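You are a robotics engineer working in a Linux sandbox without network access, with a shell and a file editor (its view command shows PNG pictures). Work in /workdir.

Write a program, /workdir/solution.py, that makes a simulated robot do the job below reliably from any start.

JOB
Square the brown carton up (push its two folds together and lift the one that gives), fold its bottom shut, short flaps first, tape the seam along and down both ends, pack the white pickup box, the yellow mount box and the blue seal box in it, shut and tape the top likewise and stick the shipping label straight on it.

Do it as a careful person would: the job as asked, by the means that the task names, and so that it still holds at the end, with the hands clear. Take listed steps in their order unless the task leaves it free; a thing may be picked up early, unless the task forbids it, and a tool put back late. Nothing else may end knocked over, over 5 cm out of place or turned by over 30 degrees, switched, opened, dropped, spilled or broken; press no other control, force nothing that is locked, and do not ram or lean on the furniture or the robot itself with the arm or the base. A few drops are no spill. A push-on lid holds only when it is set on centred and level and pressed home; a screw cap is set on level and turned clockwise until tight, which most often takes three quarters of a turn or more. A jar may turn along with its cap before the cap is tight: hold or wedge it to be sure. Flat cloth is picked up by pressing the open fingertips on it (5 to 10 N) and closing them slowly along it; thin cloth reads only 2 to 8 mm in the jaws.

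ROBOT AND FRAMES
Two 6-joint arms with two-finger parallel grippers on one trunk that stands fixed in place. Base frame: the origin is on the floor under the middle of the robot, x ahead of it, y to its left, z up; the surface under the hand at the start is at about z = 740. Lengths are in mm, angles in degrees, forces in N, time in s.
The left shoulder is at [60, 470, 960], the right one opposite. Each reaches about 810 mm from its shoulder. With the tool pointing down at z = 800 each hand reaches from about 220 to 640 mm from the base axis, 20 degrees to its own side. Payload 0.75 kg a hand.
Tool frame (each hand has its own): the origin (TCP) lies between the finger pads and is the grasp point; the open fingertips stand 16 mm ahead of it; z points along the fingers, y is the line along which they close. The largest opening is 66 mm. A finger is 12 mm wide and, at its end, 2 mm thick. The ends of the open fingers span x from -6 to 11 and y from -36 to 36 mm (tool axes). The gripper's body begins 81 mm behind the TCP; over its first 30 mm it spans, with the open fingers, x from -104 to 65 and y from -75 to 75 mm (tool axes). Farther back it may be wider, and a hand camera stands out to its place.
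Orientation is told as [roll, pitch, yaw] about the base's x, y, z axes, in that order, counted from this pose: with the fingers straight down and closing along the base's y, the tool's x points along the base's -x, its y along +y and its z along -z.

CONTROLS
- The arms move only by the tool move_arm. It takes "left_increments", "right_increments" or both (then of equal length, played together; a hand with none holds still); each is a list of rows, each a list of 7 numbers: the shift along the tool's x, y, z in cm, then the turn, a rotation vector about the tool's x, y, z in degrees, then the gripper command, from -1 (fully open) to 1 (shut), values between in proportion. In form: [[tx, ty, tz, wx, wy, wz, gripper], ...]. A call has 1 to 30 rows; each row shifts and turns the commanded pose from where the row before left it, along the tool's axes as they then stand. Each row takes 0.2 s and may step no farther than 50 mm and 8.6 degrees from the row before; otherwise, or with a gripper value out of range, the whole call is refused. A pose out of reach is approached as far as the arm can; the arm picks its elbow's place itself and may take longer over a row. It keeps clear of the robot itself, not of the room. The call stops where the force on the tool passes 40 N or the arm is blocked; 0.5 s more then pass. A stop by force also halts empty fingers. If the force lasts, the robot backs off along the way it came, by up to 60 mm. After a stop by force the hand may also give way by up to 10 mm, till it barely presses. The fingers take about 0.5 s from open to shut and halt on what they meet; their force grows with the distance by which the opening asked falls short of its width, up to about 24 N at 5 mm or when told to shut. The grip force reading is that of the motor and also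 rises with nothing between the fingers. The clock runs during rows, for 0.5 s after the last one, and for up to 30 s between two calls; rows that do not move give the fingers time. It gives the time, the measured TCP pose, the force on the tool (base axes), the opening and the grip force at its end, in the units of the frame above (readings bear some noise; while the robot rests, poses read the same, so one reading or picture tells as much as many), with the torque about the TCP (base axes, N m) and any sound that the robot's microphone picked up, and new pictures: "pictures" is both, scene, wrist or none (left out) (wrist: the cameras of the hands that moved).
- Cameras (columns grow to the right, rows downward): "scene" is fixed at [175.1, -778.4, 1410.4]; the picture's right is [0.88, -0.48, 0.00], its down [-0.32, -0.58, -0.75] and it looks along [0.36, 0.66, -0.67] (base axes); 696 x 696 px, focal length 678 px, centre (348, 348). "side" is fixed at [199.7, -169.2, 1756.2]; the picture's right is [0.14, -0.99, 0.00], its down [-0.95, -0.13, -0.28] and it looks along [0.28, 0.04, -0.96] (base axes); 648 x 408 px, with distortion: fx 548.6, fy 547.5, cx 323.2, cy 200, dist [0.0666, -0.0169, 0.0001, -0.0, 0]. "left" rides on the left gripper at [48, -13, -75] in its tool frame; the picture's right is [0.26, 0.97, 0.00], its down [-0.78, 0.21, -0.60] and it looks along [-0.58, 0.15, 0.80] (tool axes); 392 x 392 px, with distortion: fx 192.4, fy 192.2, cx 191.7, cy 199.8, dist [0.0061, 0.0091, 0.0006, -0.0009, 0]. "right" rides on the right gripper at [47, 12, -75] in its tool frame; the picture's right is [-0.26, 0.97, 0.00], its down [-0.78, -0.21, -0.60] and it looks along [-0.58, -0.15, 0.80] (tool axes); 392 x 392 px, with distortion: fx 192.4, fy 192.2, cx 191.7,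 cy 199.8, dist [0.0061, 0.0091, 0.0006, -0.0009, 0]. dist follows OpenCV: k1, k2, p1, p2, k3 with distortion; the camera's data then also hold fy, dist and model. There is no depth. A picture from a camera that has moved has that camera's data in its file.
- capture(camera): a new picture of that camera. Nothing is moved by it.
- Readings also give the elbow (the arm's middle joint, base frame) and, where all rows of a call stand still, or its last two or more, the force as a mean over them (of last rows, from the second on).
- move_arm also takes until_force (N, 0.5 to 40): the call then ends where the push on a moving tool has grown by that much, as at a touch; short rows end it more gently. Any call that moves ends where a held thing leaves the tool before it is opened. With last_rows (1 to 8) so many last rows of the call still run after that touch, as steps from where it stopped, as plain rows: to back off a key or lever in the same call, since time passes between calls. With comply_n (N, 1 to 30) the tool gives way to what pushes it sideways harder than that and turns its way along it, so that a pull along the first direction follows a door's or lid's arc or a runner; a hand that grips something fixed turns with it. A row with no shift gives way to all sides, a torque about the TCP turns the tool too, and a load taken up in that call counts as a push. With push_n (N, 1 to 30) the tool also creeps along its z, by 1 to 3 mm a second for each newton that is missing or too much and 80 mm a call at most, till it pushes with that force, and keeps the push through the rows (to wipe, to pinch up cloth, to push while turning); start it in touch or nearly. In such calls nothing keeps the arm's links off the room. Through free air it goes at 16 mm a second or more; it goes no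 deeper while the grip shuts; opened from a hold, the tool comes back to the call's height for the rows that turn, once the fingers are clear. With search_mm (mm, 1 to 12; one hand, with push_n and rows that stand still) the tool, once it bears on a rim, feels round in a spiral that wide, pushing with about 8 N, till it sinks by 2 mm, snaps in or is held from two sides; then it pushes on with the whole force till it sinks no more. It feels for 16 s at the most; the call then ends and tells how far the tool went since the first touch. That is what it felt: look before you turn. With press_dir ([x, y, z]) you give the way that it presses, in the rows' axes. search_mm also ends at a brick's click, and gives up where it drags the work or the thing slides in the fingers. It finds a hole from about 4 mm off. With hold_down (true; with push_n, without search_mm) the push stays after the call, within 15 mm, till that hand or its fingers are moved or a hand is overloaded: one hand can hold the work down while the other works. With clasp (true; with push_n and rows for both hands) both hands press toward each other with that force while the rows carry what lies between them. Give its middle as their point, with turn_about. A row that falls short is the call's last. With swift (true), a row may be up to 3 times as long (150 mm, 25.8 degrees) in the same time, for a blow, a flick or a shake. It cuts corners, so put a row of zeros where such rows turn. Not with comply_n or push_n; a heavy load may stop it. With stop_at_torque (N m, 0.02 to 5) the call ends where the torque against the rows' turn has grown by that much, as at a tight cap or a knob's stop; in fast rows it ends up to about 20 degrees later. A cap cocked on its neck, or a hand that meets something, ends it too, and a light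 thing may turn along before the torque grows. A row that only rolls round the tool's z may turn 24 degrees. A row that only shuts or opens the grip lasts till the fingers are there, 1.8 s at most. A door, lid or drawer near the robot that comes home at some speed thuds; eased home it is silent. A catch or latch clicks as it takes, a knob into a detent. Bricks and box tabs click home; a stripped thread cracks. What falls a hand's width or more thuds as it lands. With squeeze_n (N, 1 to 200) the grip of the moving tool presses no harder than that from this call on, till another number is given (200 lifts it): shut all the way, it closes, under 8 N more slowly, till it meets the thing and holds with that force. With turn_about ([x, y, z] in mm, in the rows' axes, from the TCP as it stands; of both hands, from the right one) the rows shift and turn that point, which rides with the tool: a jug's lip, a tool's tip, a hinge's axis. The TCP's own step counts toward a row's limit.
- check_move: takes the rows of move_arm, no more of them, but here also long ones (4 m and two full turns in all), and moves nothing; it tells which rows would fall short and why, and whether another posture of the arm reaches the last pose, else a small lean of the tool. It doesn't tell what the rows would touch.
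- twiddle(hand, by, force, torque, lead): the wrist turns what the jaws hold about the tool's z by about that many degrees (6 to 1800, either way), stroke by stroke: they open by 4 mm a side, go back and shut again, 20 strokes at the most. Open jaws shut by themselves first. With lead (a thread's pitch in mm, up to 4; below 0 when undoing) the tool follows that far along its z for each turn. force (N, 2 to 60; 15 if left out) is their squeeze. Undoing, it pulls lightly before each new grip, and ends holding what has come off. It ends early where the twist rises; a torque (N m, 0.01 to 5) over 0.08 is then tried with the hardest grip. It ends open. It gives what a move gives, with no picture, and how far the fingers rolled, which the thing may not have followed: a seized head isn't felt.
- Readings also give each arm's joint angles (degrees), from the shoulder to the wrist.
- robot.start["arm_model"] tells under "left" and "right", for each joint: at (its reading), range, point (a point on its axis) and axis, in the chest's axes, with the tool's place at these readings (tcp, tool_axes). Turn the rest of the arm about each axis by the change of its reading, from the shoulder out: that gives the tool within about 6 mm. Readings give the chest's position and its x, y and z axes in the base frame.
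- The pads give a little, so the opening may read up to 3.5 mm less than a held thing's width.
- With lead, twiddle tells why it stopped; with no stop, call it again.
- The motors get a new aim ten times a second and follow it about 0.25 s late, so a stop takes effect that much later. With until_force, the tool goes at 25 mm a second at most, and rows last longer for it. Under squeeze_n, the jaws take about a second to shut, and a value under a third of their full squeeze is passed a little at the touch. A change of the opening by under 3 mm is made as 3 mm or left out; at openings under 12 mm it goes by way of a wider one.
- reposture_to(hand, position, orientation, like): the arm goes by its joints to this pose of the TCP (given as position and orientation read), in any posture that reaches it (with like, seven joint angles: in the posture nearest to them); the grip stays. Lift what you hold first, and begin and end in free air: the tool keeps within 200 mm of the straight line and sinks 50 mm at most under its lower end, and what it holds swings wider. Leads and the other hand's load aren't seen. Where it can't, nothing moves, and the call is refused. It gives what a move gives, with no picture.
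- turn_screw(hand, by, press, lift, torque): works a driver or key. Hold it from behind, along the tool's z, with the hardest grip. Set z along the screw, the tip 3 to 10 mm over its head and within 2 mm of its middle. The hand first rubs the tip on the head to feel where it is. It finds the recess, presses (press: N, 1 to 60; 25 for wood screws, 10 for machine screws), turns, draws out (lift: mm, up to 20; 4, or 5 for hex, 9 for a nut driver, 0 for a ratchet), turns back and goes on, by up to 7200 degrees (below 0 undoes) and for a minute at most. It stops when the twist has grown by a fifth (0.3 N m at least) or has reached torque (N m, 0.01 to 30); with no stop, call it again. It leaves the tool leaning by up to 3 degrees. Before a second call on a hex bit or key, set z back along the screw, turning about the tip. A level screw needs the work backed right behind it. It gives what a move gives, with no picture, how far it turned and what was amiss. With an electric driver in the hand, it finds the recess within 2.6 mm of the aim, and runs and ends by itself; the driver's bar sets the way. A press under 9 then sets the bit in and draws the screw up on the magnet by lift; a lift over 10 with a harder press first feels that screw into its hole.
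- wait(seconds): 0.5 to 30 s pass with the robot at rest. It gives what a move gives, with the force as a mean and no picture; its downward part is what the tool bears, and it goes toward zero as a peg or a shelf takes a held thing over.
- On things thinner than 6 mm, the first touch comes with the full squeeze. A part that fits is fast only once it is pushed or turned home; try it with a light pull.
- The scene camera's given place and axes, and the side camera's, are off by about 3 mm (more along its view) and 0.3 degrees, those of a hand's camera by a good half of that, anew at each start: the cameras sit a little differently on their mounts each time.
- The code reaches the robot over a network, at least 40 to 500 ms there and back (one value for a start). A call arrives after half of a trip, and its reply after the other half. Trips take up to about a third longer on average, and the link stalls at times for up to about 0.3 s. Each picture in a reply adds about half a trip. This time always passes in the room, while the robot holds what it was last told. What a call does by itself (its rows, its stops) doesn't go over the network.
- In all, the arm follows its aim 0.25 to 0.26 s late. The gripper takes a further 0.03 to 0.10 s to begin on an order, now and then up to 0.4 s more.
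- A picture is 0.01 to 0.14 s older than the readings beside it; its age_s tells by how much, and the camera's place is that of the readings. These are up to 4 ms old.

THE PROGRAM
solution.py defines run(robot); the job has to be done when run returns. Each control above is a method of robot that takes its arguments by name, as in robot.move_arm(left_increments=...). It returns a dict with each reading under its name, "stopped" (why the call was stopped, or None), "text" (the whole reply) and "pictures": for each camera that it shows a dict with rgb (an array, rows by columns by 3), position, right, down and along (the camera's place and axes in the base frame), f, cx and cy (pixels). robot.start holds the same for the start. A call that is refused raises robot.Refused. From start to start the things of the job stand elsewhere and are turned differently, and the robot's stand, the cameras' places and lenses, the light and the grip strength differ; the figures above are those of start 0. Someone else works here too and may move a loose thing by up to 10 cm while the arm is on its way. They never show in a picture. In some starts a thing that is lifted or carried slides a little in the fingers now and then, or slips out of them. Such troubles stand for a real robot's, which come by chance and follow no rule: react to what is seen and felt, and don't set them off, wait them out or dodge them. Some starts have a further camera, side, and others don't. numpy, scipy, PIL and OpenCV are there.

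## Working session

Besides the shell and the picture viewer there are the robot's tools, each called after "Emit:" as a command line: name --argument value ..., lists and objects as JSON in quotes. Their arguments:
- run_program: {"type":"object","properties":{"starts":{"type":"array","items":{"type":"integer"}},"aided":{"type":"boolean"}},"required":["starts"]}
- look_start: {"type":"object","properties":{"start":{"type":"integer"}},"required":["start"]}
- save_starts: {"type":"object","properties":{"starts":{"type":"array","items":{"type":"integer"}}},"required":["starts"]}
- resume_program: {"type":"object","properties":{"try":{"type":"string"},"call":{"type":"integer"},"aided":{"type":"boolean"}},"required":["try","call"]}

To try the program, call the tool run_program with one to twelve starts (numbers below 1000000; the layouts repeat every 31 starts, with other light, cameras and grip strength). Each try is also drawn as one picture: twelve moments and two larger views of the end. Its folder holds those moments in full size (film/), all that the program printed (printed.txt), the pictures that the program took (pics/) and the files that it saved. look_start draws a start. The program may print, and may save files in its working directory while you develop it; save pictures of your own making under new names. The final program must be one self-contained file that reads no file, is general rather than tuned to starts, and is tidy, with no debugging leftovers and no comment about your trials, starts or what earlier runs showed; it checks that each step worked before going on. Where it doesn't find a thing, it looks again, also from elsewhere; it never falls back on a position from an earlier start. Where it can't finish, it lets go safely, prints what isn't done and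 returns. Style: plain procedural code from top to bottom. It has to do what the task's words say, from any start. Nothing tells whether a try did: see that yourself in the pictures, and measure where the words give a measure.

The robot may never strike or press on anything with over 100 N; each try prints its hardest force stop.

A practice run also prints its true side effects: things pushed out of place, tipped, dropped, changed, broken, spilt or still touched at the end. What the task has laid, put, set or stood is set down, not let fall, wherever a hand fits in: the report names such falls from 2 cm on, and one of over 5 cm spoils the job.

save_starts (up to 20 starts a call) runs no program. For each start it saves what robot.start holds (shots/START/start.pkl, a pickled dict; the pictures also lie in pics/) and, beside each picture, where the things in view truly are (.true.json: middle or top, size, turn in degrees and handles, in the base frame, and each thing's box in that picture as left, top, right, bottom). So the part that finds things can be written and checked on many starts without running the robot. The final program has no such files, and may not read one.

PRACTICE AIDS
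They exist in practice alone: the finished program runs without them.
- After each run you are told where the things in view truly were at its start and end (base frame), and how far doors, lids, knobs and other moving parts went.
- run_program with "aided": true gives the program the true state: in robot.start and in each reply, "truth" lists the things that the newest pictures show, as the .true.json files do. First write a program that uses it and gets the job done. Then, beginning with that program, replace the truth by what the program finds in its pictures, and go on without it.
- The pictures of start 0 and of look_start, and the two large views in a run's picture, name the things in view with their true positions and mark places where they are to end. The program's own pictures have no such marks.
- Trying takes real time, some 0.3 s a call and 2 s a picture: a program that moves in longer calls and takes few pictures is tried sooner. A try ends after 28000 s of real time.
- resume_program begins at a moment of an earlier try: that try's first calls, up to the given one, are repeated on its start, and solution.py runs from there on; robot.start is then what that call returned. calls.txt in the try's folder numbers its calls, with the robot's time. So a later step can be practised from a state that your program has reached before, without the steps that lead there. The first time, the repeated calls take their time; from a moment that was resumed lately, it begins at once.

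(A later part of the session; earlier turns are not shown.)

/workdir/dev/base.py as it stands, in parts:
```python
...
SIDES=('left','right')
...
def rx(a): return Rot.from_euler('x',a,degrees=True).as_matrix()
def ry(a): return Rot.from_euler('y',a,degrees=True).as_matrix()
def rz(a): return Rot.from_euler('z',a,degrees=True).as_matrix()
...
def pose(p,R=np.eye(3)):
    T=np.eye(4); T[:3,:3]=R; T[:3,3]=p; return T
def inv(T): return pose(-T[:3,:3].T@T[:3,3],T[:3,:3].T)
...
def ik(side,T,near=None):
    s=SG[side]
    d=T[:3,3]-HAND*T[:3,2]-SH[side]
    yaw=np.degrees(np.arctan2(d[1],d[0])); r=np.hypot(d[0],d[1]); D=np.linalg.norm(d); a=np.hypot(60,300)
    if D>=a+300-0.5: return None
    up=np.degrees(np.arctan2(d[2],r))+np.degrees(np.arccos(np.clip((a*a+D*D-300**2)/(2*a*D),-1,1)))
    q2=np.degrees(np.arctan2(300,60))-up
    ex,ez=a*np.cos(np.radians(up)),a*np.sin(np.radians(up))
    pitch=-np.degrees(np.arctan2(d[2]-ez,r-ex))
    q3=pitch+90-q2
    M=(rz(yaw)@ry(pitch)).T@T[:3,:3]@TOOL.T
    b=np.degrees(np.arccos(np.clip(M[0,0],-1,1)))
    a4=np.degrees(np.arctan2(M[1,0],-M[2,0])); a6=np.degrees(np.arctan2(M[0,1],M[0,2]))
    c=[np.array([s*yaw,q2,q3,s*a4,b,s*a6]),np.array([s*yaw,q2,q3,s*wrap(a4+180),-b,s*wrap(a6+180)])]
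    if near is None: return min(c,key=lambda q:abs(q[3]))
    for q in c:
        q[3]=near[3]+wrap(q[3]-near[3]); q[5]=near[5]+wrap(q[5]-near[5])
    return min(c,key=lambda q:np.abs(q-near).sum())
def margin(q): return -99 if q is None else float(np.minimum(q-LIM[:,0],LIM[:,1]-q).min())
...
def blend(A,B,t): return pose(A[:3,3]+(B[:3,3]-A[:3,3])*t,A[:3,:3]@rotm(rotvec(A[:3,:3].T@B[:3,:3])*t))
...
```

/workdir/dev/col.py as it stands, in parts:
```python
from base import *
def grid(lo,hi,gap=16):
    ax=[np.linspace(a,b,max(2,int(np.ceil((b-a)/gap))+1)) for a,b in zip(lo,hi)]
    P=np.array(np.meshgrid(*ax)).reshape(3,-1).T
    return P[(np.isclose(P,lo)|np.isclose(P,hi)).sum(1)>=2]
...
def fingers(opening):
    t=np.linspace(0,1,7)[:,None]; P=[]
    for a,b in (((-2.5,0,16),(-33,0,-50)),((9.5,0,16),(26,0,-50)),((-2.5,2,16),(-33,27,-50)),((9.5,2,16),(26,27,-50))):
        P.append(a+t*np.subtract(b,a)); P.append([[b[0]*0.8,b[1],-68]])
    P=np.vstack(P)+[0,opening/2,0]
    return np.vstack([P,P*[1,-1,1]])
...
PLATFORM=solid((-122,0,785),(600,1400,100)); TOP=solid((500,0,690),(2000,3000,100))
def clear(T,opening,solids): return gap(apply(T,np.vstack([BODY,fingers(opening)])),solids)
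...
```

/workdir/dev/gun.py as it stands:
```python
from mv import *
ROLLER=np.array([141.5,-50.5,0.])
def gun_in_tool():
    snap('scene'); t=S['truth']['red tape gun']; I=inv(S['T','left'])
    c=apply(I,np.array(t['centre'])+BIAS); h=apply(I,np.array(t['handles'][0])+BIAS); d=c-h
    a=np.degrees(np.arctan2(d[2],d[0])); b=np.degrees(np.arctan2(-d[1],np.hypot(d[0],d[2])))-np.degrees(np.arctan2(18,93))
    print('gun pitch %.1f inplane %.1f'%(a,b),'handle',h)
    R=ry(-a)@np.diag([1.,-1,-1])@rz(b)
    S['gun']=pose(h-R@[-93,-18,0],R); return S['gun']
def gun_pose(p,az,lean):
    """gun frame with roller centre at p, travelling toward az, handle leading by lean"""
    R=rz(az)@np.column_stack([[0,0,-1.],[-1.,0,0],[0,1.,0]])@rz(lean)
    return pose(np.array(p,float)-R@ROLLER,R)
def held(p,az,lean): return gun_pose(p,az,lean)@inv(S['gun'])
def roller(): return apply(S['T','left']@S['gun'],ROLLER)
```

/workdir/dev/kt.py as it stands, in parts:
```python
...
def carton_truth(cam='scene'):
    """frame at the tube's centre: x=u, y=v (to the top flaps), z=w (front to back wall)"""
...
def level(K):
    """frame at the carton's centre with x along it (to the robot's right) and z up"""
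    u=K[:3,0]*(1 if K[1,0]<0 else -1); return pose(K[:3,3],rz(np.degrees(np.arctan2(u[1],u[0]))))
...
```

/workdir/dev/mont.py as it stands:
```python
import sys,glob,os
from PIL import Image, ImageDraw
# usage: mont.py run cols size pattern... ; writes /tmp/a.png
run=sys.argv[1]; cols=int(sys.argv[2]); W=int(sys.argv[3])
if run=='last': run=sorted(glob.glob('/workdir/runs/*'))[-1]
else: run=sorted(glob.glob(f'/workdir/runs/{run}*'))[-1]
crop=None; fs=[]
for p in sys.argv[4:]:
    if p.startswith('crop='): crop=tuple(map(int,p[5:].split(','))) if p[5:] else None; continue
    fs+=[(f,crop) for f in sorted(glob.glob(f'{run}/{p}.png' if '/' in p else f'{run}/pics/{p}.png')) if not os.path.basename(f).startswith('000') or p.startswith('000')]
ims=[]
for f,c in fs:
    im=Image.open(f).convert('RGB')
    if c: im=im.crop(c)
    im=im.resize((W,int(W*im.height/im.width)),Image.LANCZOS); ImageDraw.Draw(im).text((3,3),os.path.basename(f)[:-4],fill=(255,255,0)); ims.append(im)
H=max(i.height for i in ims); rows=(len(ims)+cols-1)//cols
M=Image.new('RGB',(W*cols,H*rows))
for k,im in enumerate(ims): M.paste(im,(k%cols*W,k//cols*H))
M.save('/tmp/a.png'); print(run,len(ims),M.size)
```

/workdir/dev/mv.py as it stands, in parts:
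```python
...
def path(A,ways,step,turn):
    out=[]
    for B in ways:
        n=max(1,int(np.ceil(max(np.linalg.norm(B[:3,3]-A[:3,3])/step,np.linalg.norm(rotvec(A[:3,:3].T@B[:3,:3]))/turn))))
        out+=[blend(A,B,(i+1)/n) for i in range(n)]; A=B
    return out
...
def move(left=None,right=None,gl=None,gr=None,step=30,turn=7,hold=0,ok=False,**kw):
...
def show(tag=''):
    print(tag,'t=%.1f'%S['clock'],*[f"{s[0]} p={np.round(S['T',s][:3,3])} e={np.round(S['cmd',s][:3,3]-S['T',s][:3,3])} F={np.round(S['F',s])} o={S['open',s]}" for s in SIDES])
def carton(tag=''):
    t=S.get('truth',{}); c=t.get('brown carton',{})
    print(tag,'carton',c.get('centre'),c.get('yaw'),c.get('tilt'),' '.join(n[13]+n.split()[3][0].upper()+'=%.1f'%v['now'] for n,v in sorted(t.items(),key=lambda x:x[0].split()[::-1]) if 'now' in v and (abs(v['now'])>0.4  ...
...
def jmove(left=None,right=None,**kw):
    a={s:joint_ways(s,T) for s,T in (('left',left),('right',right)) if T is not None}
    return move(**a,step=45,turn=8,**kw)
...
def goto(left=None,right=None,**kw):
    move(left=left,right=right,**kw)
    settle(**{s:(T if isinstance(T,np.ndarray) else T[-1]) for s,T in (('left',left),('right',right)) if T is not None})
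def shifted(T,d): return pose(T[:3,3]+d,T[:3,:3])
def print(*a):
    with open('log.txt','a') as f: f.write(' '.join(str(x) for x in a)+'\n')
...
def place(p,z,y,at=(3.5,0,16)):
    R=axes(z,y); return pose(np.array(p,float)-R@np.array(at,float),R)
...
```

View /workdir/start0/pics/000_scene.png

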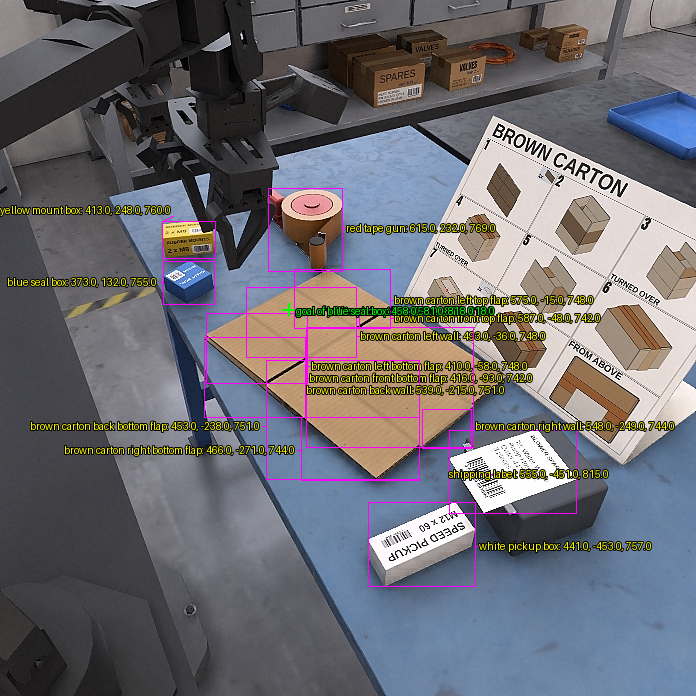

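```bash
cd /workdir
cat >> dev/kt.py <<'E'
PAD=(3.5,0,10)
def flap_pinch(side,K,tilt,back=0,end=-1,deep=20,theta=None):
    """pads on the middle of a short flap; tilt: 90 = tool along the tube"""
    th=np.radians(theta or S['theta']); e=np.array([np.cos(th),0,np.sin(th)]); n=np.array([e[2],0,-e[0]]); t=np.radians(tilt)
    z=-end*np.array([0,1.,0])*np.sin(t)-e*np.cos(t); p=np.array([SG[side]*111.75,end*(122-deep),0])-z*back
    return K@place(p,z,-n*-end,at=PAD)
E
cat > solution.py <<'E'
import sys; sys.path.insert(0,'/workdir/dev')
from kt import *
S['resume']='034'
@guard
def run(robot):
    K=carton_truth(); tl=62
    P=lambda K,back=0,tl=tl:{s:flap_pinch(s,K,tl,back) for s in SIDES}
    for s,T in P(K,50).items(): print(s,ik(s,T),clear(T,40,[PLATFORM]))
    jmove(**{s:shifted(T,[0,0,110]) for s,T in P(K,60).items()},gl=-0.2,gr=-0.2); goto(**P(K,40)); show('near')
    goto(**P(K),step=12); show('in'); move(gl=1,gr=1,hold=3,squeeze_n=10); show('pinch'); carton_truth()
    G=pose([400,-20,740+125.5],rz(-90)@rx(-90))
    def at(t):
        R=blend(K,G,t)[:3,:3]; p=blend(K,G,t)[:3,3]; low=min((R@[0,125.5,-78.5])[2],(R@[0,125.5,78.5])[2]); p[2]=740-low+min(15,60*t); return pose(p,R)
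    for t0 in (0,.25,.5,.75):
        W=[P(at(t),0,tl+15*t) for t in np.linspace(t0,t0+.25,5)[1:]]
        move(**{s:[w[s] for w in W] for s in SIDES},step=20,turn=8); show(t0); carton_truth(); carton()
    move(**P(G,0,tl+15),step=8); show('down'); carton_truth(); carton()
    move(gl=-0.2,gr=-0.2,hold=2,squeeze_n=200); move(**P(G,60,tl+15)); carton_truth(); carton()
E
cat > /tmp/t.py <<'E'
import sys; sys.path.insert(0,'/workdir/dev')
from kt import *
import builtins
S['theta']=85
K=pose([397,-119,818.5],rz(-88)); G=pose([400,-20,740+125.5],rz(-90)@rx(-90))
for s in SIDES:
  for t in (0,.25,.5,.75,1):
    T=flap_pinch(s,blend(K,G,t),62+15*t); builtins.print(s,t,T[:3,3],T[:3,0],T[:3,2],ik(s,T),clear(T,40,[PLATFORM]))
E
python3 /tmp/t.py
```

```text
left 0 [284.  -11.8 826.3] [-0.5  0.1 -0.9] [ 0.9  0.1 -0.5] [ 84.5  49.3  80.1 -68.2  72.1 120.1] -7.779832996996618
left 0.25 [296.3  13.9 879.5] [-0.7  0.1 -0.7] [ 0.7  0.1 -0.7] [ 78.   34.2  85.8 -49.3  64.1  99.9] 56.19446071989641
left 0.5 [323.5  39.8 925.5] [-0.9  0.1 -0.4] [ 0.4  0.  -0.9] [ 67.6  27.   81.1 -25.8  66.8  73.5] 138.669730284273
left 0.75 [361.8  65.6 958.9] [-1.   0.1 -0.1] [ 0.1  0.  -1. ] [55.6 29.5 67.1 -5.9 81.7 52. ] 204.1648963288723
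left 1 [405.6  91.3 976.5] [-1.   0.1  0.2] [-0.2  0.  -1. ] [ 44.4  43.   40.8   8.6 106.2  41.1] 248.4296206583952
right 0 [ 291.8 -235.2  826.3] [-0.5  0.1 -0.9] [ 0.9  0.1 -0.5] [ 75.8  22.5 146.5  77.1 -59.1  -6.5] 0.020204516012370277
right 0.25 [ 302.3 -209.5  878.3] [-0.7  0.1 -0.7] [ 0.7  0.1 -0.7] [ 67.    3.8 136.8 -70.7  40.1 126.5] 58.25388290610886
right 0.5 [ 327.4 -183.7  923.8] [-0.9  0.1 -0.4] [ 0.4  0.  -0.9] [ 56.4   2.7 117.6 -26.3  46.4  75.8] 138.95979857884598
right 0.75 [ 363.6 -157.9  957.7] [-1.   0.1 -0.1] [ 0.1  0.  -1. ] [47.2 13.5 92.3 -3.2 69.  52.5] 205.08088443188262
right 1 [ 405.6 -132.2  976.5] [-1.   0.1  0.2] [-0.2  0.  -1. ] [40.5 33.  58.5  9.3 97.6 46. ] 248.4296206583953
```

```bash
cd /workdir; sed -i 's/tl=62/tl=45/; s/tl+15\*t/tl+25*t/; s/tl+15/tl+25/g; s/P(K,60)/P(K,45)/' solution.py; sed -i 's/62+15\*t/45+25*t/' /tmp/t.py; python3 /tmp/t.py; python3 dev/dry.py 034 -1
```

```text
left 0 [286.6 -11.9 828. ] [-0.7  0.  -0.7] [ 0.7  0.1 -0.7] [ 80.2  44.8  77.9 -51.   65.8 105.8] 9.3124341474774
left 0.25 [298.8  13.8 880.3] [-0.9  0.  -0.5] [ 0.5  0.1 -0.9] [ 73.1  33.9  79.8 -31.9  65.4  84.8] 80.41780189334501
left 0.5 [325.7  39.7 925.4] [-1.   0.1 -0.2] [ 0.2  0.1 -1. ] [ 63.3  30.2  73.1 -13.2  74.4  63.6] 157.92711731367083
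left 0.75 [363.5  65.5 958.3] [-1.   0.1  0.1] [-0.1  0.  -1. ] [52.6 34.9 57.9  1.4 91.4 48.5] 203.81565789686212
left 1 [406.7  91.2 975.7] [-0.9  0.1  0.3] [-0.3  0.  -0.9] [ 42.9  51.8  25.7  13.7 117.9  42.7] 248.4788319790562
right 0 [ 294.4 -235.2  828. ] [-0.7  0.  -0.7] [ 0.7  0.1 -0.7] [ 66.7  10.9 145.3  86.  -37.9 -27.5] 15.523989829146208
right 0.25 [ 304.8 -209.6  879.1] [-0.9  0.  -0.5] [ 0.5  0.1 -0.9] [ 58.8   1.6 131.4 -41.1  34.6  92.3] 82.06165229101151
right 0.5 [ 329.6 -183.8  923.8] [-1.   0.1 -0.2] [ 0.2  0.1 -1. ] [ 50.5   5.4 111.3  -9.4  53.1  58.5] 159.12794577143617
right 0.75 [ 365.2 -158.   957.1] [-1.   0.1  0.1] [-0.1  0.  -1. ] [43.6 17.7 86.1  4.5 77.2 46.7] 204.71867772949886
right 1 [ 406.7 -132.3  975.7] [-0.9  0.1  0.3] [-0.3  0.  -0.9] [ 38.7  37.7  51.7  14.1 104.9  45.6] 248.4788319790563
DRY ERROR [('run', 16), ('move', 54)] RuntimeError('left cannot reach [407.  91. 991.] None')
```

```bash
cd /workdir; sed -i 's/if near is None: return min(c,key=lambda q:abs(q\[3\]))/if near is None: return c[0] if abs(c[0][3])<125 else c[1]/' dev/base.py; sed -i 's/tl+25/tl+30/g; s/G=pose(\[400,-20/G=pose([385,-20/; s/move(\*\*P(G,60,tl+30))/move(**P(G,35,tl+45))/' solution.py;  python3 dev/dry.py 034 -1
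```

```text
DRY ok 23 s
```

Emit:
resume_program --try "034_start10" --call 48 --aided true

```text
start 10: the program ran to its end; ended at 126 s after 23 calls; force stops 0; side effects: none; picture: runs/038_start10/film.png
truly, at the start (base frame, mm): white pickup box middle [309.0, -508.0, 757.0], turned -71.0 degrees; brown carton inside top [344.0, -109.0, 818.0], turned -87.0 degrees; yellow mount box middle [366.0, 218.0, 760.0], turned 34.0 degrees; blue seal box middle [341.0, 96.0, 755.0], turned -35.0 degrees; shipping label middle [568.0, -398.0, 815.0], turned -95.0 degrees; brown carton left bottom flap middle [302.0, -76.0, 748.0], turned to 0.0 degrees (shut 90.0, open 0.0); brown carton left wall middle [387.0, -72.0, 748.0], turned to 2.0 degrees (shut 90.0, open 0.0); brown carton front bottom flap middle [300.0, -111.0, 742.0], turned to 0.0 degrees (shut 90.0, open 0.0); brown carton left top flap middle [471.0, -67.0, 748.0], turned to 0.0 degrees (shut 90.0, open 0.0); brown carton front top flap middle [477.0, -102.0, 742.0], turned to 0.0 degrees (shut 90.0, open 0.0); brown carton back wall middle [396.0, -256.0, 751.0], turned to 178.0 degrees (shut 90.0, open 0.0); brown carton back bottom flap middle [307.0, -261.0, 751.0], turned to 0.0 degrees (shut 90.0, open 0.0); brown carton back top flap middle [484.0, -252.0, 751.0], turned to 0.0 degrees (shut 90.0, open 0.0); label feeder middle [594.0, -400.0, 777.0], turned -95.0 degrees; red tape gun middle [549.0, 230.0, 769.0], turned -78.0 degrees
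truly, at the end (base frame, mm): brown carton middle [373.0, -25.0, 853.0], turned -87.0 degrees; white pickup box middle [309.0, -508.0, 757.0], turned -71.0 degrees; brown carton inside top [422.0, -22.0, 927.0], turned -87.0 degrees; yellow mount box middle [366.0, 218.0, 760.0], turned 34.0 degrees; blue seal box middle [297.0, 326.0, 755.0], turned -35.0 degrees; shipping label middle [568.0, -398.0, 815.0], turned -95.0 degrees; brown carton left bottom flap middle [399.0, 83.0, 963.0], turned to -1.1 degrees (shut 90.0, open 0.0); brown carton right bottom flap middle [409.0, -141.0, 963.0], turned to 0.6 degrees (shut 90.0, open 0.0); brown carton left wall middle [436.0, 84.0, 887.0], turned to 85.1 degrees (shut 90.0, open 0.0); brown carton back bottom flap middle [460.0, -33.0, 993.0], turned to 20.1 degrees (shut 90.0, open 0.0); brown carton right wall middle [447.0, -140.0, 887.0], turned to 85.1 degrees (shut 90.0, open 0.0); brown carton front bottom flap middle [334.0, -27.0, 933.0], turned to 0.8 degrees (shut 90.0, open 0.0); brown carton back wall middle [510.0, -31.0, 921.0], turned to 94.9 degrees (shut 90.0, open 0.0); brown carton left top flap middle [474.0, 85.0, 811.0], turned to 1.4 degrees (shut 90.0, open 0.0); brown carton right top flap middle [485.0, -138.0, 811.0], turned to -0.0 degrees (shut 90.0, open 0.0); brown carton back top flap middle [550.0, -29.0, 842.0], turned to 0.0 degrees (shut 90.0, open 0.0)
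truly, parts that move: brown carton left bottom flap turns from 90 (shut) to 0 (open) degrees: 0 at the start, -2.3 to 0.6 on the way, -1.1 at the end; brown carton left wall turns from 90 (shut) to 0 (open) degrees: 2 at the start, 2 to 85.8 on the way, 85.1 at the end; brown carton front bottom flap turns from 90 (shut) to 0 (open) degrees: 0 at the start, 0 to 5.4 on the way, 0.8 at the end; brown carton left top flap turns from 90 (shut) to 0 (open) degrees: 0 at the start, 0 to 3.9 on the way, 1.4 at the end; brown carton front top flap turns from 90 (shut) to 0 (open) degrees: 0 at the start, 0 to 2.1 on the way, 2.1 at the end; brown carton back wall turns from 90 (shut) to 0 (open) degrees: 178 at the start, 94.2 to 178 on the way, 94.9 at the end; brown carton back bottom flap turns from 90 (shut) to 0 (open) degrees: 0 at the start, 0 to 38.2 on the way, 20.1 at the end; brown carton back top flap turns from 90 (shut) to 0 (open) degrees: 0 at the start, 0 to 0 on the way, 0 at the end
```

```bash
cd /workdir; dev/l; python3 dev/mont.py last 4 400 '*scene'
```

```text
/workdir/runs/038_start10
K [ 397.2 -119.1  818.5] u [0.04, -1.0, -0.0] v [1.0, 0.04, -0.0] res 0.4 theta 85.0
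left [ 84.3  41.5  76.5 -48.2  71.9 104.6] 30.576580168654573
right [ 74.1   0.4 148.1 -78.9  41.6 140.9] 30.22723131458497
near t=109.1 l p=[259. -17. 856.] e=[ 3.  5. -7.] F=[-0. -0.  8.] o=40.0 r p=[ 268. -240.  855.] e=[-5. -3. -5.] F=[-0.  2.  4.] o=40.0
in t=112.0 l p=[286. -14. 826.] e=[-1. -2.  4.] F=[ 1. -5.  0.] o=40.0 r p=[ 296. -235.  828.] e=[-1.  1. -2.] F=[-2. -6.  1.] o=40.0
pinch t=116.0 l p=[286. -13. 824.] e=[-1. -3.  6.] F=[0. 5. 0.] o=2.8 r p=[ 297. -235.  828.] e=[-2.  1. -2.] F=[-2. -4.  1.] o=2.8
K [ 404.6 -118.6  818.5] u [0.02, -1.0, -0.0] v [1.0, 0.02, -0.0] res 0.5 theta 84.5
0 t=118.2 l p=[292.  15. 910.] e=[ 3. -2. 16.] F=[ 0. -3. -7.] o=2.9 r p=[ 299. -210.  919.] e=[ 3. -0.  6.] F=[ 1.  2. -8.] o=2.9
K [402.8 -95.1 877.5] u [-0.0, -1.0, 0.03] v [0.96, -0.01, -0.26] res 0.4 theta 82.0
 carton [385.0, -90.0, 804.0] -90.0 15 bB=19.0 fB=0.8 rB=-1.7 lT=1.3 lW=82.0 rW=82.0 back [425.0, -107.0, 951.0]
0.25 t=119.7 l p=[316.  38. 968.] e=[ 1.  0. 15.] F=[ 1. -3. -6.] o=2.9 r p=[ 319. -186.  980.] e=[4. 2. 1.] F=[-6. -7. -3.] o=2.9
K [411.2 -75.1 910. ] u [-0.02, -1.0, 0.05] v [0.86, -0.04, -0.51] res 0.5 theta 79.4
 carton [375.0, -67.0, 844.0] -91.0 31 bB=19.0 fB=0.8 rB=-1.9 lT=1.3 lW=79.4 rW=79.4 back [451.0, -90.0, 976.0]
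0.5 t=121.2 l p=[ 351.   64. 1003.] e=[1. 1. 2.] F=[-9. 12. -7.] o=2.8 r p=[ 348. -160. 1005.] e=[ 5.  1. -1.] F=[-8. -7. -5.] o=2.9
K [423.7 -49.8 918. ] u [-0.05, -1.0, -0.0] v [0.7, -0.03, -0.71] res 0.4 theta 81.4
 carton [372.0, -39.0, 865.0] -93.0 45 bB=19.0 fB=0.8 lB=-1.3 lT=1.3 lW=81.4 rW=81.4 back [479.0, -67.0, 971.0]
0.75 t=122.7 l p=[390.  90. 991.] e=[1. 1. 1.] F=[-12.  12.  -4.] o=2.8 r p=[ 387. -133.  994.] e=[ 4.  1. -2.] F=[-13. -12.  -4.] o=2.9
K [437.8 -25.5 889. ] u [-0.05, -1.0, 0.01] v [0.49, -0.03, -0.87] res 0.5 theta 83.9
 carton [374.0, -18.0, 851.0] -93.0 60 bB=19.0 fB=0.8 lB=-2.3 rB=0.6 lT=3.4 lW=83.9 rW=83.9 back [506.0, -40.0, 927.0]
down t=123.8 l p=[387.  88. 989.] e=[  4.   3. -12.] F=[ 5. -7. 19.] o=2.9 r p=[ 390. -133.  990.] e=[  1.   1. -14.] F=[ 2. -0. 16.] o=2.9
K [437.9 -24.1 887. ] u [-0.03, -1.0, -0.0] v [0.5, -0.01, -0.87] res 0.5 theta 85.8
 carton [374.0, -20.0, 849.0] -92.0 60 bB=19.0 fB=0.8 lB=-1.2 rB=1.2 lT=3.9 lW=85.8 rW=85.8 back [506.0, -35.0, 925.0]
K [439.6 -24.6 887. ] u [0.05, -1.0, 0.0] v [0.44, 0.02, -0.9] res 0.4 theta 85.1
 carton [373.0, -25.0, 853.0] -87.0 64 bB=20.1 fB=0.8 lB=-1.1 rB=0.6 lT=1.4 lW=85.1 rW=85.1 back [510.0, -31.0, 921.0]
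/workdir/runs/038_start10 9 (1600, 1200)
```

View /tmp/a.png

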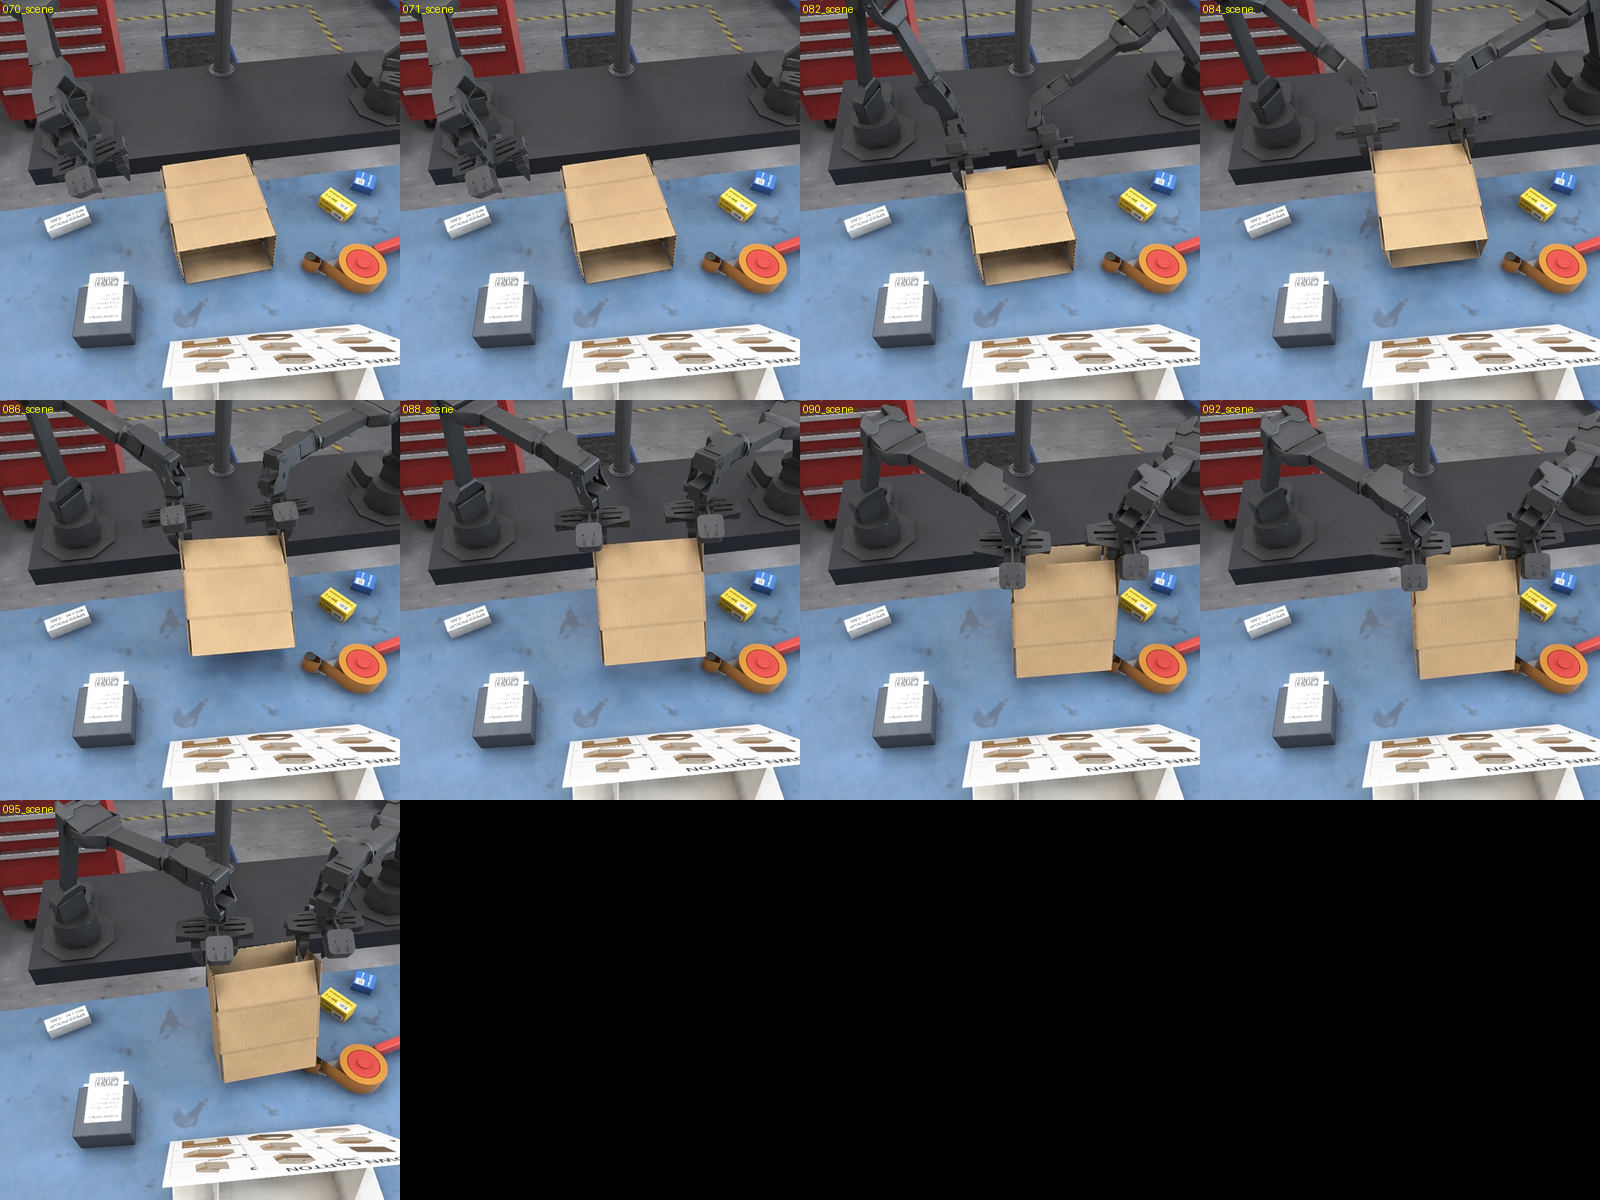

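```bash
cd /workdir
cat >> dev/kt.py <<'E'
HALF={'front':50.5,'back':50.5,'left':47.,'right':47.}
def walls(theta):
    c,s=np.cos(np.radians(theta)),np.sin(np.radians(theta)); d=150*np.array([c,0,s]); a=-(d+[220,0,0])/2; b=a+[220,0,0]
    return {'front':(pose(a),220),'right':(pose(b,ry(-theta)),150),'back':(pose(b+d,ry(180)),220),'left':(pose(a+d,ry(180-theta)),150)}
def carton_solids(K,theta=90,flaps={},skip=()):
    out=[]
    for n,(F,L) in walls(theta).items():
        if n not in skip: out.append((inv(K@F@pose([L/2,0,-1.75])),np.array([L/2,HALF[n],1.75])))
        for end,s in (('B',-1),('T',1)):
            if n+end not in skip: out.append((inv(K@F@pose([0,s*HALF[n],0],rx(s*flaps.get(n+end,0)))@pose([L/2,s*37.5,-1.75])),np.array([L/2-3,37.5,1.75])))
    return out
E
python3 - <<'E'
import re
s=open('/workdir/dev/kt.py').read()
s=s.replace("def flap_pinch(side,K,tilt,back=0,end=-1,deep=20,theta=None):","def flap_pinch(side,K,tilt,back=0,end=-1,deep=18,theta=None,w=-15):").replace("end*(122-deep),0])-z*back","end*(122-deep),0])-z*back+e*w")
open('/workdir/dev/kt.py','w').write(s)
s=open('/workdir/dev/col.py').read()
s=s.replace("def grid(lo,hi,gap=16)","def grid(lo,hi,gap=7)").replace("t=np.linspace(0,1,7)[:,None]","t=np.linspace(0,1,12)[:,None]").replace("P.append([[b[0]*0.8,b[1],-68]])","P.append([[b[0],b[1],z] for z in (-58,-66,-74)])")
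open('/workdir/dev/col.py','w').write(s)
E
cat > /tmp/t.py <<'E'
import sys; sys.path.insert(0,'/workdir/dev')
from kt import *
from builtins import print
S['theta']=85
K=pose([397,-119,818.5],rz(-88)); G=pose([370,-20,740+125.5],rz(-90)@rx(-90))
C=carton_solids(K,85,skip=('leftB','rightB'))
for tl in (35,45,50,55,60):
 for w in (-30,-15,0,15):
  o=[]
  for s in SIDES:
    T=flap_pinch(s,K,tl,w=w); E=flap_pinch(s,G,tl,w=w); o+=[s,round(clear(T,40,[PLATFORM])),round(clear(T,40,C)),round(margin(ik(s,shifted(E,[0,0,12]))))]
  print(tl,w,*o)
E
python3 /tmp/t.py
```

```text
35 -30 left 5 1 -99 right 12 -2 1
35 -15 left 14 -1 -99 right 21 -1 -2
35 0 left 23 0 -99 right 29 0 -6
35 15 left 33 -2 -99 right 38 -1 -99
45 -30 left -5 9 -7 right 3 10 8
45 -15 left -1 10 -99 right 4 9 5
45 0 left 8 3 -99 right 13 1 1
45 15 left 18 0 -99 right 24 0 -3
50 -30 left -8 15 -1 right 0 18 11
50 -15 left -7 18 -99 right 0 16 9
50 0 left 0 9 -99 right 4 4 6
50 15 left 11 1 -99 right 16 -1 2
55 -30 left -9 22 4 right -1 25 15
55 -15 left -9 26 -1 right -1 22 13
55 0 left -6 14 -99 right -1 9 10
55 15 left 4 5 -99 right 8 3 7
60 -30 left -10 29 10 right -3 32 19
60 -15 left -10 32 6 right -2 27 17
60 0 left -10 19 -1 right -2 15 14
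60 15 left -2 10 -99 right -1 7 12
```

```bash
cd /workdir; cat > solution.py <<'E'
import sys; sys.path.insert(0,'/workdir/dev')
from kt import *
S['resume']='034'
@guard
def run(robot):
    K=carton_truth(); tl=46
    P=lambda K,back=0,tl=tl:{s:flap_pinch(s,K,tl,back,w=-10) for s in SIDES}
    jmove(**{s:shifted(T,[0,0,90]) for s,T in P(K,75).items()},gl=-0.1,gr=-0.1); move(**P(K,75)); goto(**P(K,35)); show('near'); carton_truth(); carton()
    goto(**P(K),step=12); show('in'); move(gl=1,gr=1,hold=3,squeeze_n=10); show('pinch'); K1=carton_truth(); carton()
    G=pose([375,0,740+125.5],rz(-90)@rx(-90)); E=G@pose([0,125.5,-78.5])
    back=lambda a:E@pose([0,0,0],rx(a))@inv(E)@G
    def at(t):
        M=blend(K,back(25),t); R=M[:3,:3]; p=M[:3,3]; p[2]=740-(R@[0,125.5,-78.5])[2]+min(15,60*t); return pose(p,R)
    W=[P(at(t)) for t in np.linspace(0,1,13)[1:]]
    move(**{s:[w[s] for w in W] for s in SIDES},step=20,turn=8); show('up'); carton_truth(); carton()
    move(**P(back(25)),step=8); show('edge'); carton_truth(); carton()
    move(gl=1,gr=1,hold=2,squeeze_n=3); show('loose'); carton_truth(); carton()
    for a in (16,8,0):
        move(**P(shifted(back(a),[0,0,-4]),0,tl+25-a),step=8); show(a); carton_truth(); carton()
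    move(gl=0,gr=0,hold=2,squeeze_n=200); move(**{s:shifted(T,[-10,0,40]) for s,T in P(G,0,tl+40).items()}); carton_truth(); carton()
E
python3 dev/dry.py 034 -1
```

```text
PLATFORM left [260. -31. 837.] 0
PLATFORM left [269. -30. 829.] -3
PLATFORM left [277. -29. 820.] -3
PLATFORM left [277. -29. 820.] -3
PLATFORM left [277. -29. 820.] -3
PLATFORM left [277. -29. 820.] -3
PLATFORM left [277. -29. 820.] -3
DRY ok 28 s
```

```bash
cd /workdir; sed -i 's/tl=46/tl=45/; s/w=-10) for/w=-5,deep=15) for/' solution.py; python3 dev/dry.py 034 -1
```

```text
PLATFORM left [266. -31. 834.] -1
PLATFORM left [274. -30. 826.] -1
PLATFORM left [274. -30. 826.] -1
PLATFORM left [274. -30. 826.] -1
PLATFORM left [274. -30. 826.] -1
PLATFORM left [274. -30. 826.] -1
DRY ok 28 s
```

Emit:
resume_program --try "034_start10" --call 48 --aided true

```text
start 10: the program ran to its end; ended at 132 s after 27 calls; force stops 0; side effects: none; picture: runs/039_start10/film.png
truly, at the start (base frame, mm): white pickup box middle [309.0, -508.0, 757.0], turned -71.0 degrees; brown carton inside top [344.0, -109.0, 818.0], turned -87.0 degrees; yellow mount box middle [366.0, 218.0, 760.0], turned 34.0 degrees; blue seal box middle [341.0, 96.0, 755.0], turned -35.0 degrees; shipping label middle [568.0, -398.0, 815.0], turned -95.0 degrees; brown carton left bottom flap middle [302.0, -76.0, 748.0], turned to 0.0 degrees (shut 90.0, open 0.0); brown carton left wall middle [387.0, -72.0, 748.0], turned to 2.0 degrees (shut 90.0, open 0.0); brown carton front bottom flap middle [300.0, -111.0, 742.0], turned to 0.0 degrees (shut 90.0, open 0.0); brown carton left top flap middle [471.0, -67.0, 748.0], turned to 0.0 degrees (shut 90.0, open 0.0); brown carton front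 top flap middle [477.0, -102.0, 742.0], turned to 0.0 degrees (shut 90.0, open 0.0); brown carton back wall middle [396.0, -256.0, 751.0], turned to 178.0 degrees (shut 90.0, open 0.0); brown carton back bottom flap middle [307.0, -261.0, 751.0], turned to 0.0 degrees (shut 90.0, open 0.0); brown carton back top flap middle [484.0, -252.0, 751.0], turned to 0.0 degrees (shut 90.0, open 0.0); label feeder middle [594.0, -400.0, 777.0], turned -95.0 degrees; red tape gun middle [549.0, 230.0, 769.0], turned -78.0 degrees
truly, at the end (base frame, mm): brown carton middle [300.0, 8.0, 866.0], turned -92.0 degrees; white pickup box middle [309.0, -508.0, 757.0], turned -71.0 degrees; brown carton inside top [377.0, 6.0, 911.0], turned -92.0 degrees; yellow mount box middle [366.0, 218.0, 760.0], turned 34.0 degrees; blue seal box middle [297.0, 326.0, 755.0], turned -35.0 degrees; shipping label middle [568.0, -398.0, 815.0], turned -95.0 degrees; brown carton left bottom flap middle [380.0, 110.0, 951.0], turned to -0.2 degrees (shut 90.0, open 0.0); brown carton right bottom flap middle [373.0, -114.0, 951.0], turned to -0.8 degrees (shut 90.0, open 0.0); brown carton front bottom flap middle [300.0, 8.0, 955.0], turned to 0.1 degrees (shut 90.0, open 0.0); brown carton left wall middle [380.0, 110.0, 866.0], turned to 84.1 degrees (shut 90.0, open 0.0); brown carton back bottom flap middle [453.0, -12.0, 955.0], turned to 0.0 degrees (shut 90.0, open 0.0); brown carton right wall middle [373.0, -114.0, 866.0], turned to 84.1 degrees (shut 90.0, open 0.0); brown carton back wall middle [453.0, -12.0, 866.0], turned to 95.9 degrees (shut 90.0, open 0.0); brown carton left top flap middle [380.0, 109.0, 782.0], turned to 1.3 degrees (shut 90.0, open 0.0); brown carton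 right top flap middle [373.0, -114.0, 782.0], turned to -0.0 degrees (shut 90.0, open 0.0); brown carton front top flap middle [301.0, 8.0, 778.0], turned to 1.9 degrees (shut 90.0, open 0.0)
truly, parts that move: brown carton left bottom flap turns from 90 (shut) to 0 (open) degrees: 0 at the start, -1.2 to 0.3 on the way, -0.2 at the end; brown carton left wall turns from 90 (shut) to 0 (open) degrees: 2 at the start, 2 to 85 on the way, 84.1 at the end; brown carton front bottom flap turns from 90 (shut) to 0 (open) degrees: 0 at the start, 0 to 0.1 on the way, 0.1 at the end; brown carton left top flap turns from 90 (shut) to 0 (open) degrees: 0 at the start, 0 to 1.3 on the way, 1.3 at the end; brown carton front top flap turns from 90 (shut) to 0 (open) degrees: 0 at the start, 0 to 3.8 on the way, 1.9 at the end; brown carton back wall turns from 90 (shut) to 0 (open) degrees: 178 at the start, 95 to 178 on the way, 95.9 at the end; brown carton back bottom flap turns from 90 (shut) to 0 (open) degrees: 0 at the start, 0 to 0 on the way, 0 at the end; brown carton back top flap turns from 90 (shut) to 0 (open) degrees: 0 at the start, 0 to 0 on the way, 0 at the end
```

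```bash
cd /workdir; dev/l; python3 dev/mont.py last 5 280 '*scene'
```

```text
/workdir/runs/039_start10
K [ 397.2 -119.1  818.5] u [0.04, -1.0, -0.0] v [1.0, 0.04, -0.0] res 0.4 theta 85.0
near t=110.2 l p=[257. -15. 846.] e=[-1. -2.  3.] F=[-1. -1.  2.] o=36.0 r p=[ 265. -239.  846.] e=[-3.  2.  0.] F=[-1. -2. -3.] o=36.0
K [ 397.2 -119.1  818.5] u [0.04, -1.0, -0.0] v [1.0, 0.04, -0.0] res 0.4 theta 85.0
 carton [399.0, -116.0, 742.0] -88.0 0 lT=1.3 lW=85.0 rW=85.0 back [400.0, -129.0, 895.0]
in t=113.4 l p=[282. -12. 822.] e=[-2. -3.  2.] F=[-0. -0.  2.] o=36.0 r p=[ 291. -236.  823.] e=[-3.  1. -3.] F=[-2. -6.  1.] o=36.0
pinch t=116.9 l p=[282. -12. 821.] e=[-2. -3.  2.] F=[-0.  4.  2.] o=2.9 r p=[ 291. -235.  822.] e=[-2. -0. -2.] F=[-2. -1.  2.] o=2.9
K [ 396.8 -117.2  818.5] u [0.04, -1.0, -0.0] v [1.0, 0.04, -0.0] res 0.5 theta 84.8
 carton [398.0, -114.0, 742.0] -88.0 0 lB=-0.5 rB=0.6 lT=1.3 lW=84.8 rW=84.8 back [399.0, -127.0, 895.0]
up t=121.0 l p=[ 271.  112. 1003.] e=[ 1. -0.  2.] F=[-5.  9. -4.] o=2.9 r p=[ 270. -113. 1006.] e=[ 1.  1. -1.] F=[-8. -7. -3.] o=2.9
K [314.9   1.5 903. ] u [-0.03, -1.0, -0.01] v [0.43, -0.0, -0.9] res 0.5 theta 84.9
 carton [248.0, 7.0, 870.0] -91.0 65 lB=-1.2 rB=-1.4 fT=0.6 lT=1.3 lW=84.9 rW=84.9 back [386.0, -11.0, 936.0]
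edge t=122.0 l p=[272. 111. 993.] e=[-0.  0. -3.] F=[ 0. -1.  3.] o=2.9 r p=[ 273. -112.  996.] e=[-1. -0. -6.] F=[1. 2. 5.] o=2.9
K [316.2   2.  892.3] u [-0.02, -1.0, -0.01] v [0.42, -0.0, -0.91] res 0.5 theta 84.9
 carton [249.0, 7.0, 860.0] -91.0 65 fT=0.6 lT=1.3 lW=84.9 rW=84.9 back [387.0, -10.0, 925.0]
loose t=123.8 l p=[271. 112. 990.] e=[ 0. -0. -0.] F=[-3.  4. -1.] o=3.2 r p=[ 273. -112.  993.] e=[-1. -0. -4.] F=[-0.  0.  1.] o=3.1
K [315.9   2.4 889.9] u [-0.02, -1.0, -0.01] v [0.42, 0.0, -0.91] res 0.5 theta 84.9
 carton [249.0, 7.0, 858.0] -91.0 65 fT=0.6 lT=1.3 lW=84.9 rW=84.9 back [387.0, -9.0, 922.0]
16 t=125.5 l p=[307. 112. 988.] e=[ 3. -1.  0.] F=[-8.  9. -1.] o=3.4 r p=[ 307. -111.  993.] e=[ 3. -1. -5.] F=[ -9. -10.  -0.] o=3.4
K [336.    2.2 882.1] u [-0.02, -1.0, 0.0] v [0.28, -0.01, -0.96] res 0.4 theta 83.7
 carton [265.0, 9.0, 861.0] -91.0 74 rB=-1.5 fT=2.9 lT=1.3 lW=83.7 rW=83.7 back [411.0, -11.0, 903.0]
8 t=127.1 l p=[340. 111. 985.] e=[ 3.  0. -0.] F=[-10.  10.  -3.] o=3.4 r p=[ 341. -112.  989.] e=[ 3.  0. -5.] F=[-9. -8. -1.] o=3.4
K [354.6   1.4 875.3] u [-0.03, -1.0, -0.0] v [0.14, -0.0, -0.99] res 0.6 theta 83.5
 carton [281.0, 8.0, 865.0] -92.0 82 rB=-1.7 fT=3.8 lT=1.3 lW=83.5 rW=83.5 back [432.0, -12.0, 886.0]
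0 t=128.8 l p=[374. 111. 978.] e=[ 3.  0. -1.] F=[-11.  10.  -1.] o=3.2 r p=[ 375. -111.  982.] e=[ 2. -1. -5.] F=[-12. -11.  -2.] o=3.4
K [374.    1.4 866.3] u [-0.03, -1.0, -0.0] v [-0.0, 0.0, -1.0] res 0.5 theta 84.1
 carton [300.0, 8.0, 866.0] -92.0 90 rB=-0.9 fT=2.6 lT=1.3 lW=84.1 rW=84.1 back [452.0, -12.0, 866.0]
K [374.5   1.4 866.3] u [-0.03, -1.0, -0.0] v [-0.0, 0.0, -1.0] res 0.5 theta 84.1
 carton [300.0, 8.0, 866.0] -92.0 90 rB=-0.8 fT=1.9 lT=1.3 lW=84.1 rW=84.1 back [453.0, -12.0, 866.0]
/workdir/runs/039_start10 11 (1400, 840)
```

```bash
cd /workdir
cat >> dev/kt.py <<'E'
def face(K):
    """frame on the upper opening at the long flaps' hinges: x along the seam to the robot's right, z up"""
    F=level(K); F[2,3]+=50.5; return F
def short_tip(side,F,a,r=55,tilt=None,off=0):
    s=SG[side]; t=np.radians(40-15*min(a,90)/90 if tilt is None else tilt); a=np.radians(a)
    p=np.array([s*110,0,-3.5])+r*np.array([-s*np.sin(a),0,np.cos(a)])+(4.5+off)*np.array([s*np.cos(a),0,np.sin(a)])
    return F@place(p,[-s*np.sin(t),0,-np.cos(t)],[-1,0,0])
E
tail -3 runs/039_start10/calls.txt
cat > solution.py <<'E'
import sys; sys.path.insert(0,'/workdir/dev')
from kt import *
S['resume']='039'
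@guard
def run(robot):
    K=carton_truth(); F=face(K)
    P=lambda a,**k:{s:short_tip(s,F,a,**k) for s in SIDES}
    move(**{s:shifted(S['cmd',s],[-10,0,25]) for s in SIDES})
    jmove(**{s:shifted(T,[0,0,60]) for s,T in P(0,off=25).items()},gl=1,gr=1); goto(**P(0,off=15)); show('near')
    a0=0
    for top in (45,75,95,110,125):
        W=[P(a) for a in np.arange(a0,top+1,5)]
        move(**{s:[w[s] for w in W] for s in SIDES},step=10); show(top); carton_truth(); carton()
        a0=top-45
        W=[P(a) for a in np.arange(top,a0-1,-15)]
        move(**{s:[w[s] for w in W] for s in SIDES},step=20); carton_truth(); carton('  back')
    move(**{s:shifted(S['cmd',s],[0,-SG[s]*30,90]) for s in SIDES}); carton_truth(); carton('end')
E
python3 dev/dry.py 039 -1
```

```text
73 130.2 s move_arm
74 131.5 s move_arm
75 131.6 s capture
DRY ok 33 s
```

Emit:
resume_program --try "039_start10" --call 75 --aided true

```text
start 10: the program ran to its end; ended at 163 s after 28 calls; force stops 0; side effects: none; picture: runs/040_start10/film.png
truly, at the start (base frame, mm): white pickup box middle [309.0, -508.0, 757.0], turned -71.0 degrees; brown carton inside top [344.0, -109.0, 818.0], turned -87.0 degrees; yellow mount box middle [366.0, 218.0, 760.0], turned 34.0 degrees; blue seal box middle [341.0, 96.0, 755.0], turned -35.0 degrees; shipping label middle [568.0, -398.0, 815.0], turned -95.0 degrees; brown carton left bottom flap middle [302.0, -76.0, 748.0], turned to 0.0 degrees (shut 90.0, open 0.0); brown carton left wall middle [387.0, -72.0, 748.0], turned to 2.0 degrees (shut 90.0, open 0.0); brown carton front bottom flap middle [300.0, -111.0, 742.0], turned to 0.0 degrees (shut 90.0, open 0.0); brown carton left top flap middle [471.0,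 -67.0, 748.0], turned to 0.0 degrees (shut 90.0, open 0.0); brown carton front top flap middle [477.0, -102.0, 742.0], turned to 0.0 degrees (shut 90.0, open 0.0); brown carton back wall middle [396.0, -256.0, 751.0], turned to 178.0 degrees (shut 90.0, open 0.0); brown carton back bottom flap middle [307.0, -261.0, 751.0], turned to 0.0 degrees (shut 90.0, open 0.0); brown carton back top flap middle [484.0, -252.0, 751.0], turned to 0.0 degrees (shut 90.0, open 0.0); label feeder middle [594.0, -400.0, 777.0], turned -95.0 degrees; red tape gun middle [549.0, 230.0, 769.0], turned -78.0 degrees
truly, at the end (base frame, mm): brown carton middle [297.0, 0.0, 866.0], turned -88.0 degrees; white pickup box middle [309.0, -508.0, 757.0], turned -71.0 degrees; brown carton inside top [374.0, 2.0, 911.0], turned -88.0 degrees; yellow mount box middle [366.0, 218.0, 760.0], turned 34.0 degrees; blue seal box middle [297.0, 326.0, 755.0], turned -35.0 degrees; shipping label middle [568.0, -398.0, 815.0], turned -95.0 degrees; brown carton right bottom flap middle [378.0, -81.0, 934.0], turned to 56.4 degrees (shut 90.0, open 0.0); brown carton left bottom flap middle [371.0, 78.0, 933.0], turned to 59.4 degrees (shut 90.0, open 0.0); brown carton back bottom flap middle [452.0, -2.0, 955.0], turned to -1.5 degrees (shut 90.0, open 0.0); brown carton front bottom flap middle [296.0, 0.0, 955.0], turned to -1.5 degrees (shut 90.0, open 0.0); brown carton left wall middle [371.0, 111.0, 866.0], turned to 87.4 degrees (shut 90.0, open 0.0); brown carton right wall middle [377.0, -113.0, 866.0], turned to 87.4 degrees (shut 90.0, open 0.0); brown carton back wall middle [451.0, -2.0, 866.0], turned to 92.6 degrees (shut 90.0, open 0.0); brown carton left top flap middle [371.0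, 110.0, 782.0], turned to 1.3 degrees (shut 90.0, open 0.0); brown carton right top flap middle [377.0, -113.0, 782.0], turned to -0.0 degrees (shut 90.0, open 0.0); brown carton back top flap middle [451.0, -2.0, 778.0], turned to 0.5 degrees (shut 90.0, open 0.0)
truly, parts that move: brown carton left bottom flap turns from 90 (shut) to 0 (open) degrees: 0 at the start, -1.2 to 115.7 on the way, 59.4 at the end; brown carton left wall turns from 90 (shut) to 0 (open) degrees: 2 at the start, 2 to 87.4 on the way, 87.4 at the end; brown carton front bottom flap turns from 90 (shut) to 0 (open) degrees: 0 at the start, -5.7 to 0.1 on the way, -1.5 at the end; brown carton left top flap turns from 90 (shut) to 0 (open) degrees: 0 at the start, 0 to 1.3 on the way, 1.3 at the end; brown carton front top flap turns from 90 (shut) to 0 (open) degrees: 0 at the start, 0 to 3.8 on the way, 1.9 at the end; brown carton back wall turns from 90 (shut) to 0 (open) degrees: 178 at the start, 92.6 to 178 on the way, 92.6 at the end; brown carton back bottom flap turns from 90 (shut) to 0 (open) degrees: 0 at the start, -6.9 to 0 on the way, -1.5 at the end; brown carton back top flap turns from 90 (shut) to 0 (open) degrees: 0 at the start, 0 to 3.1 on the way, 0.5 at the end
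```

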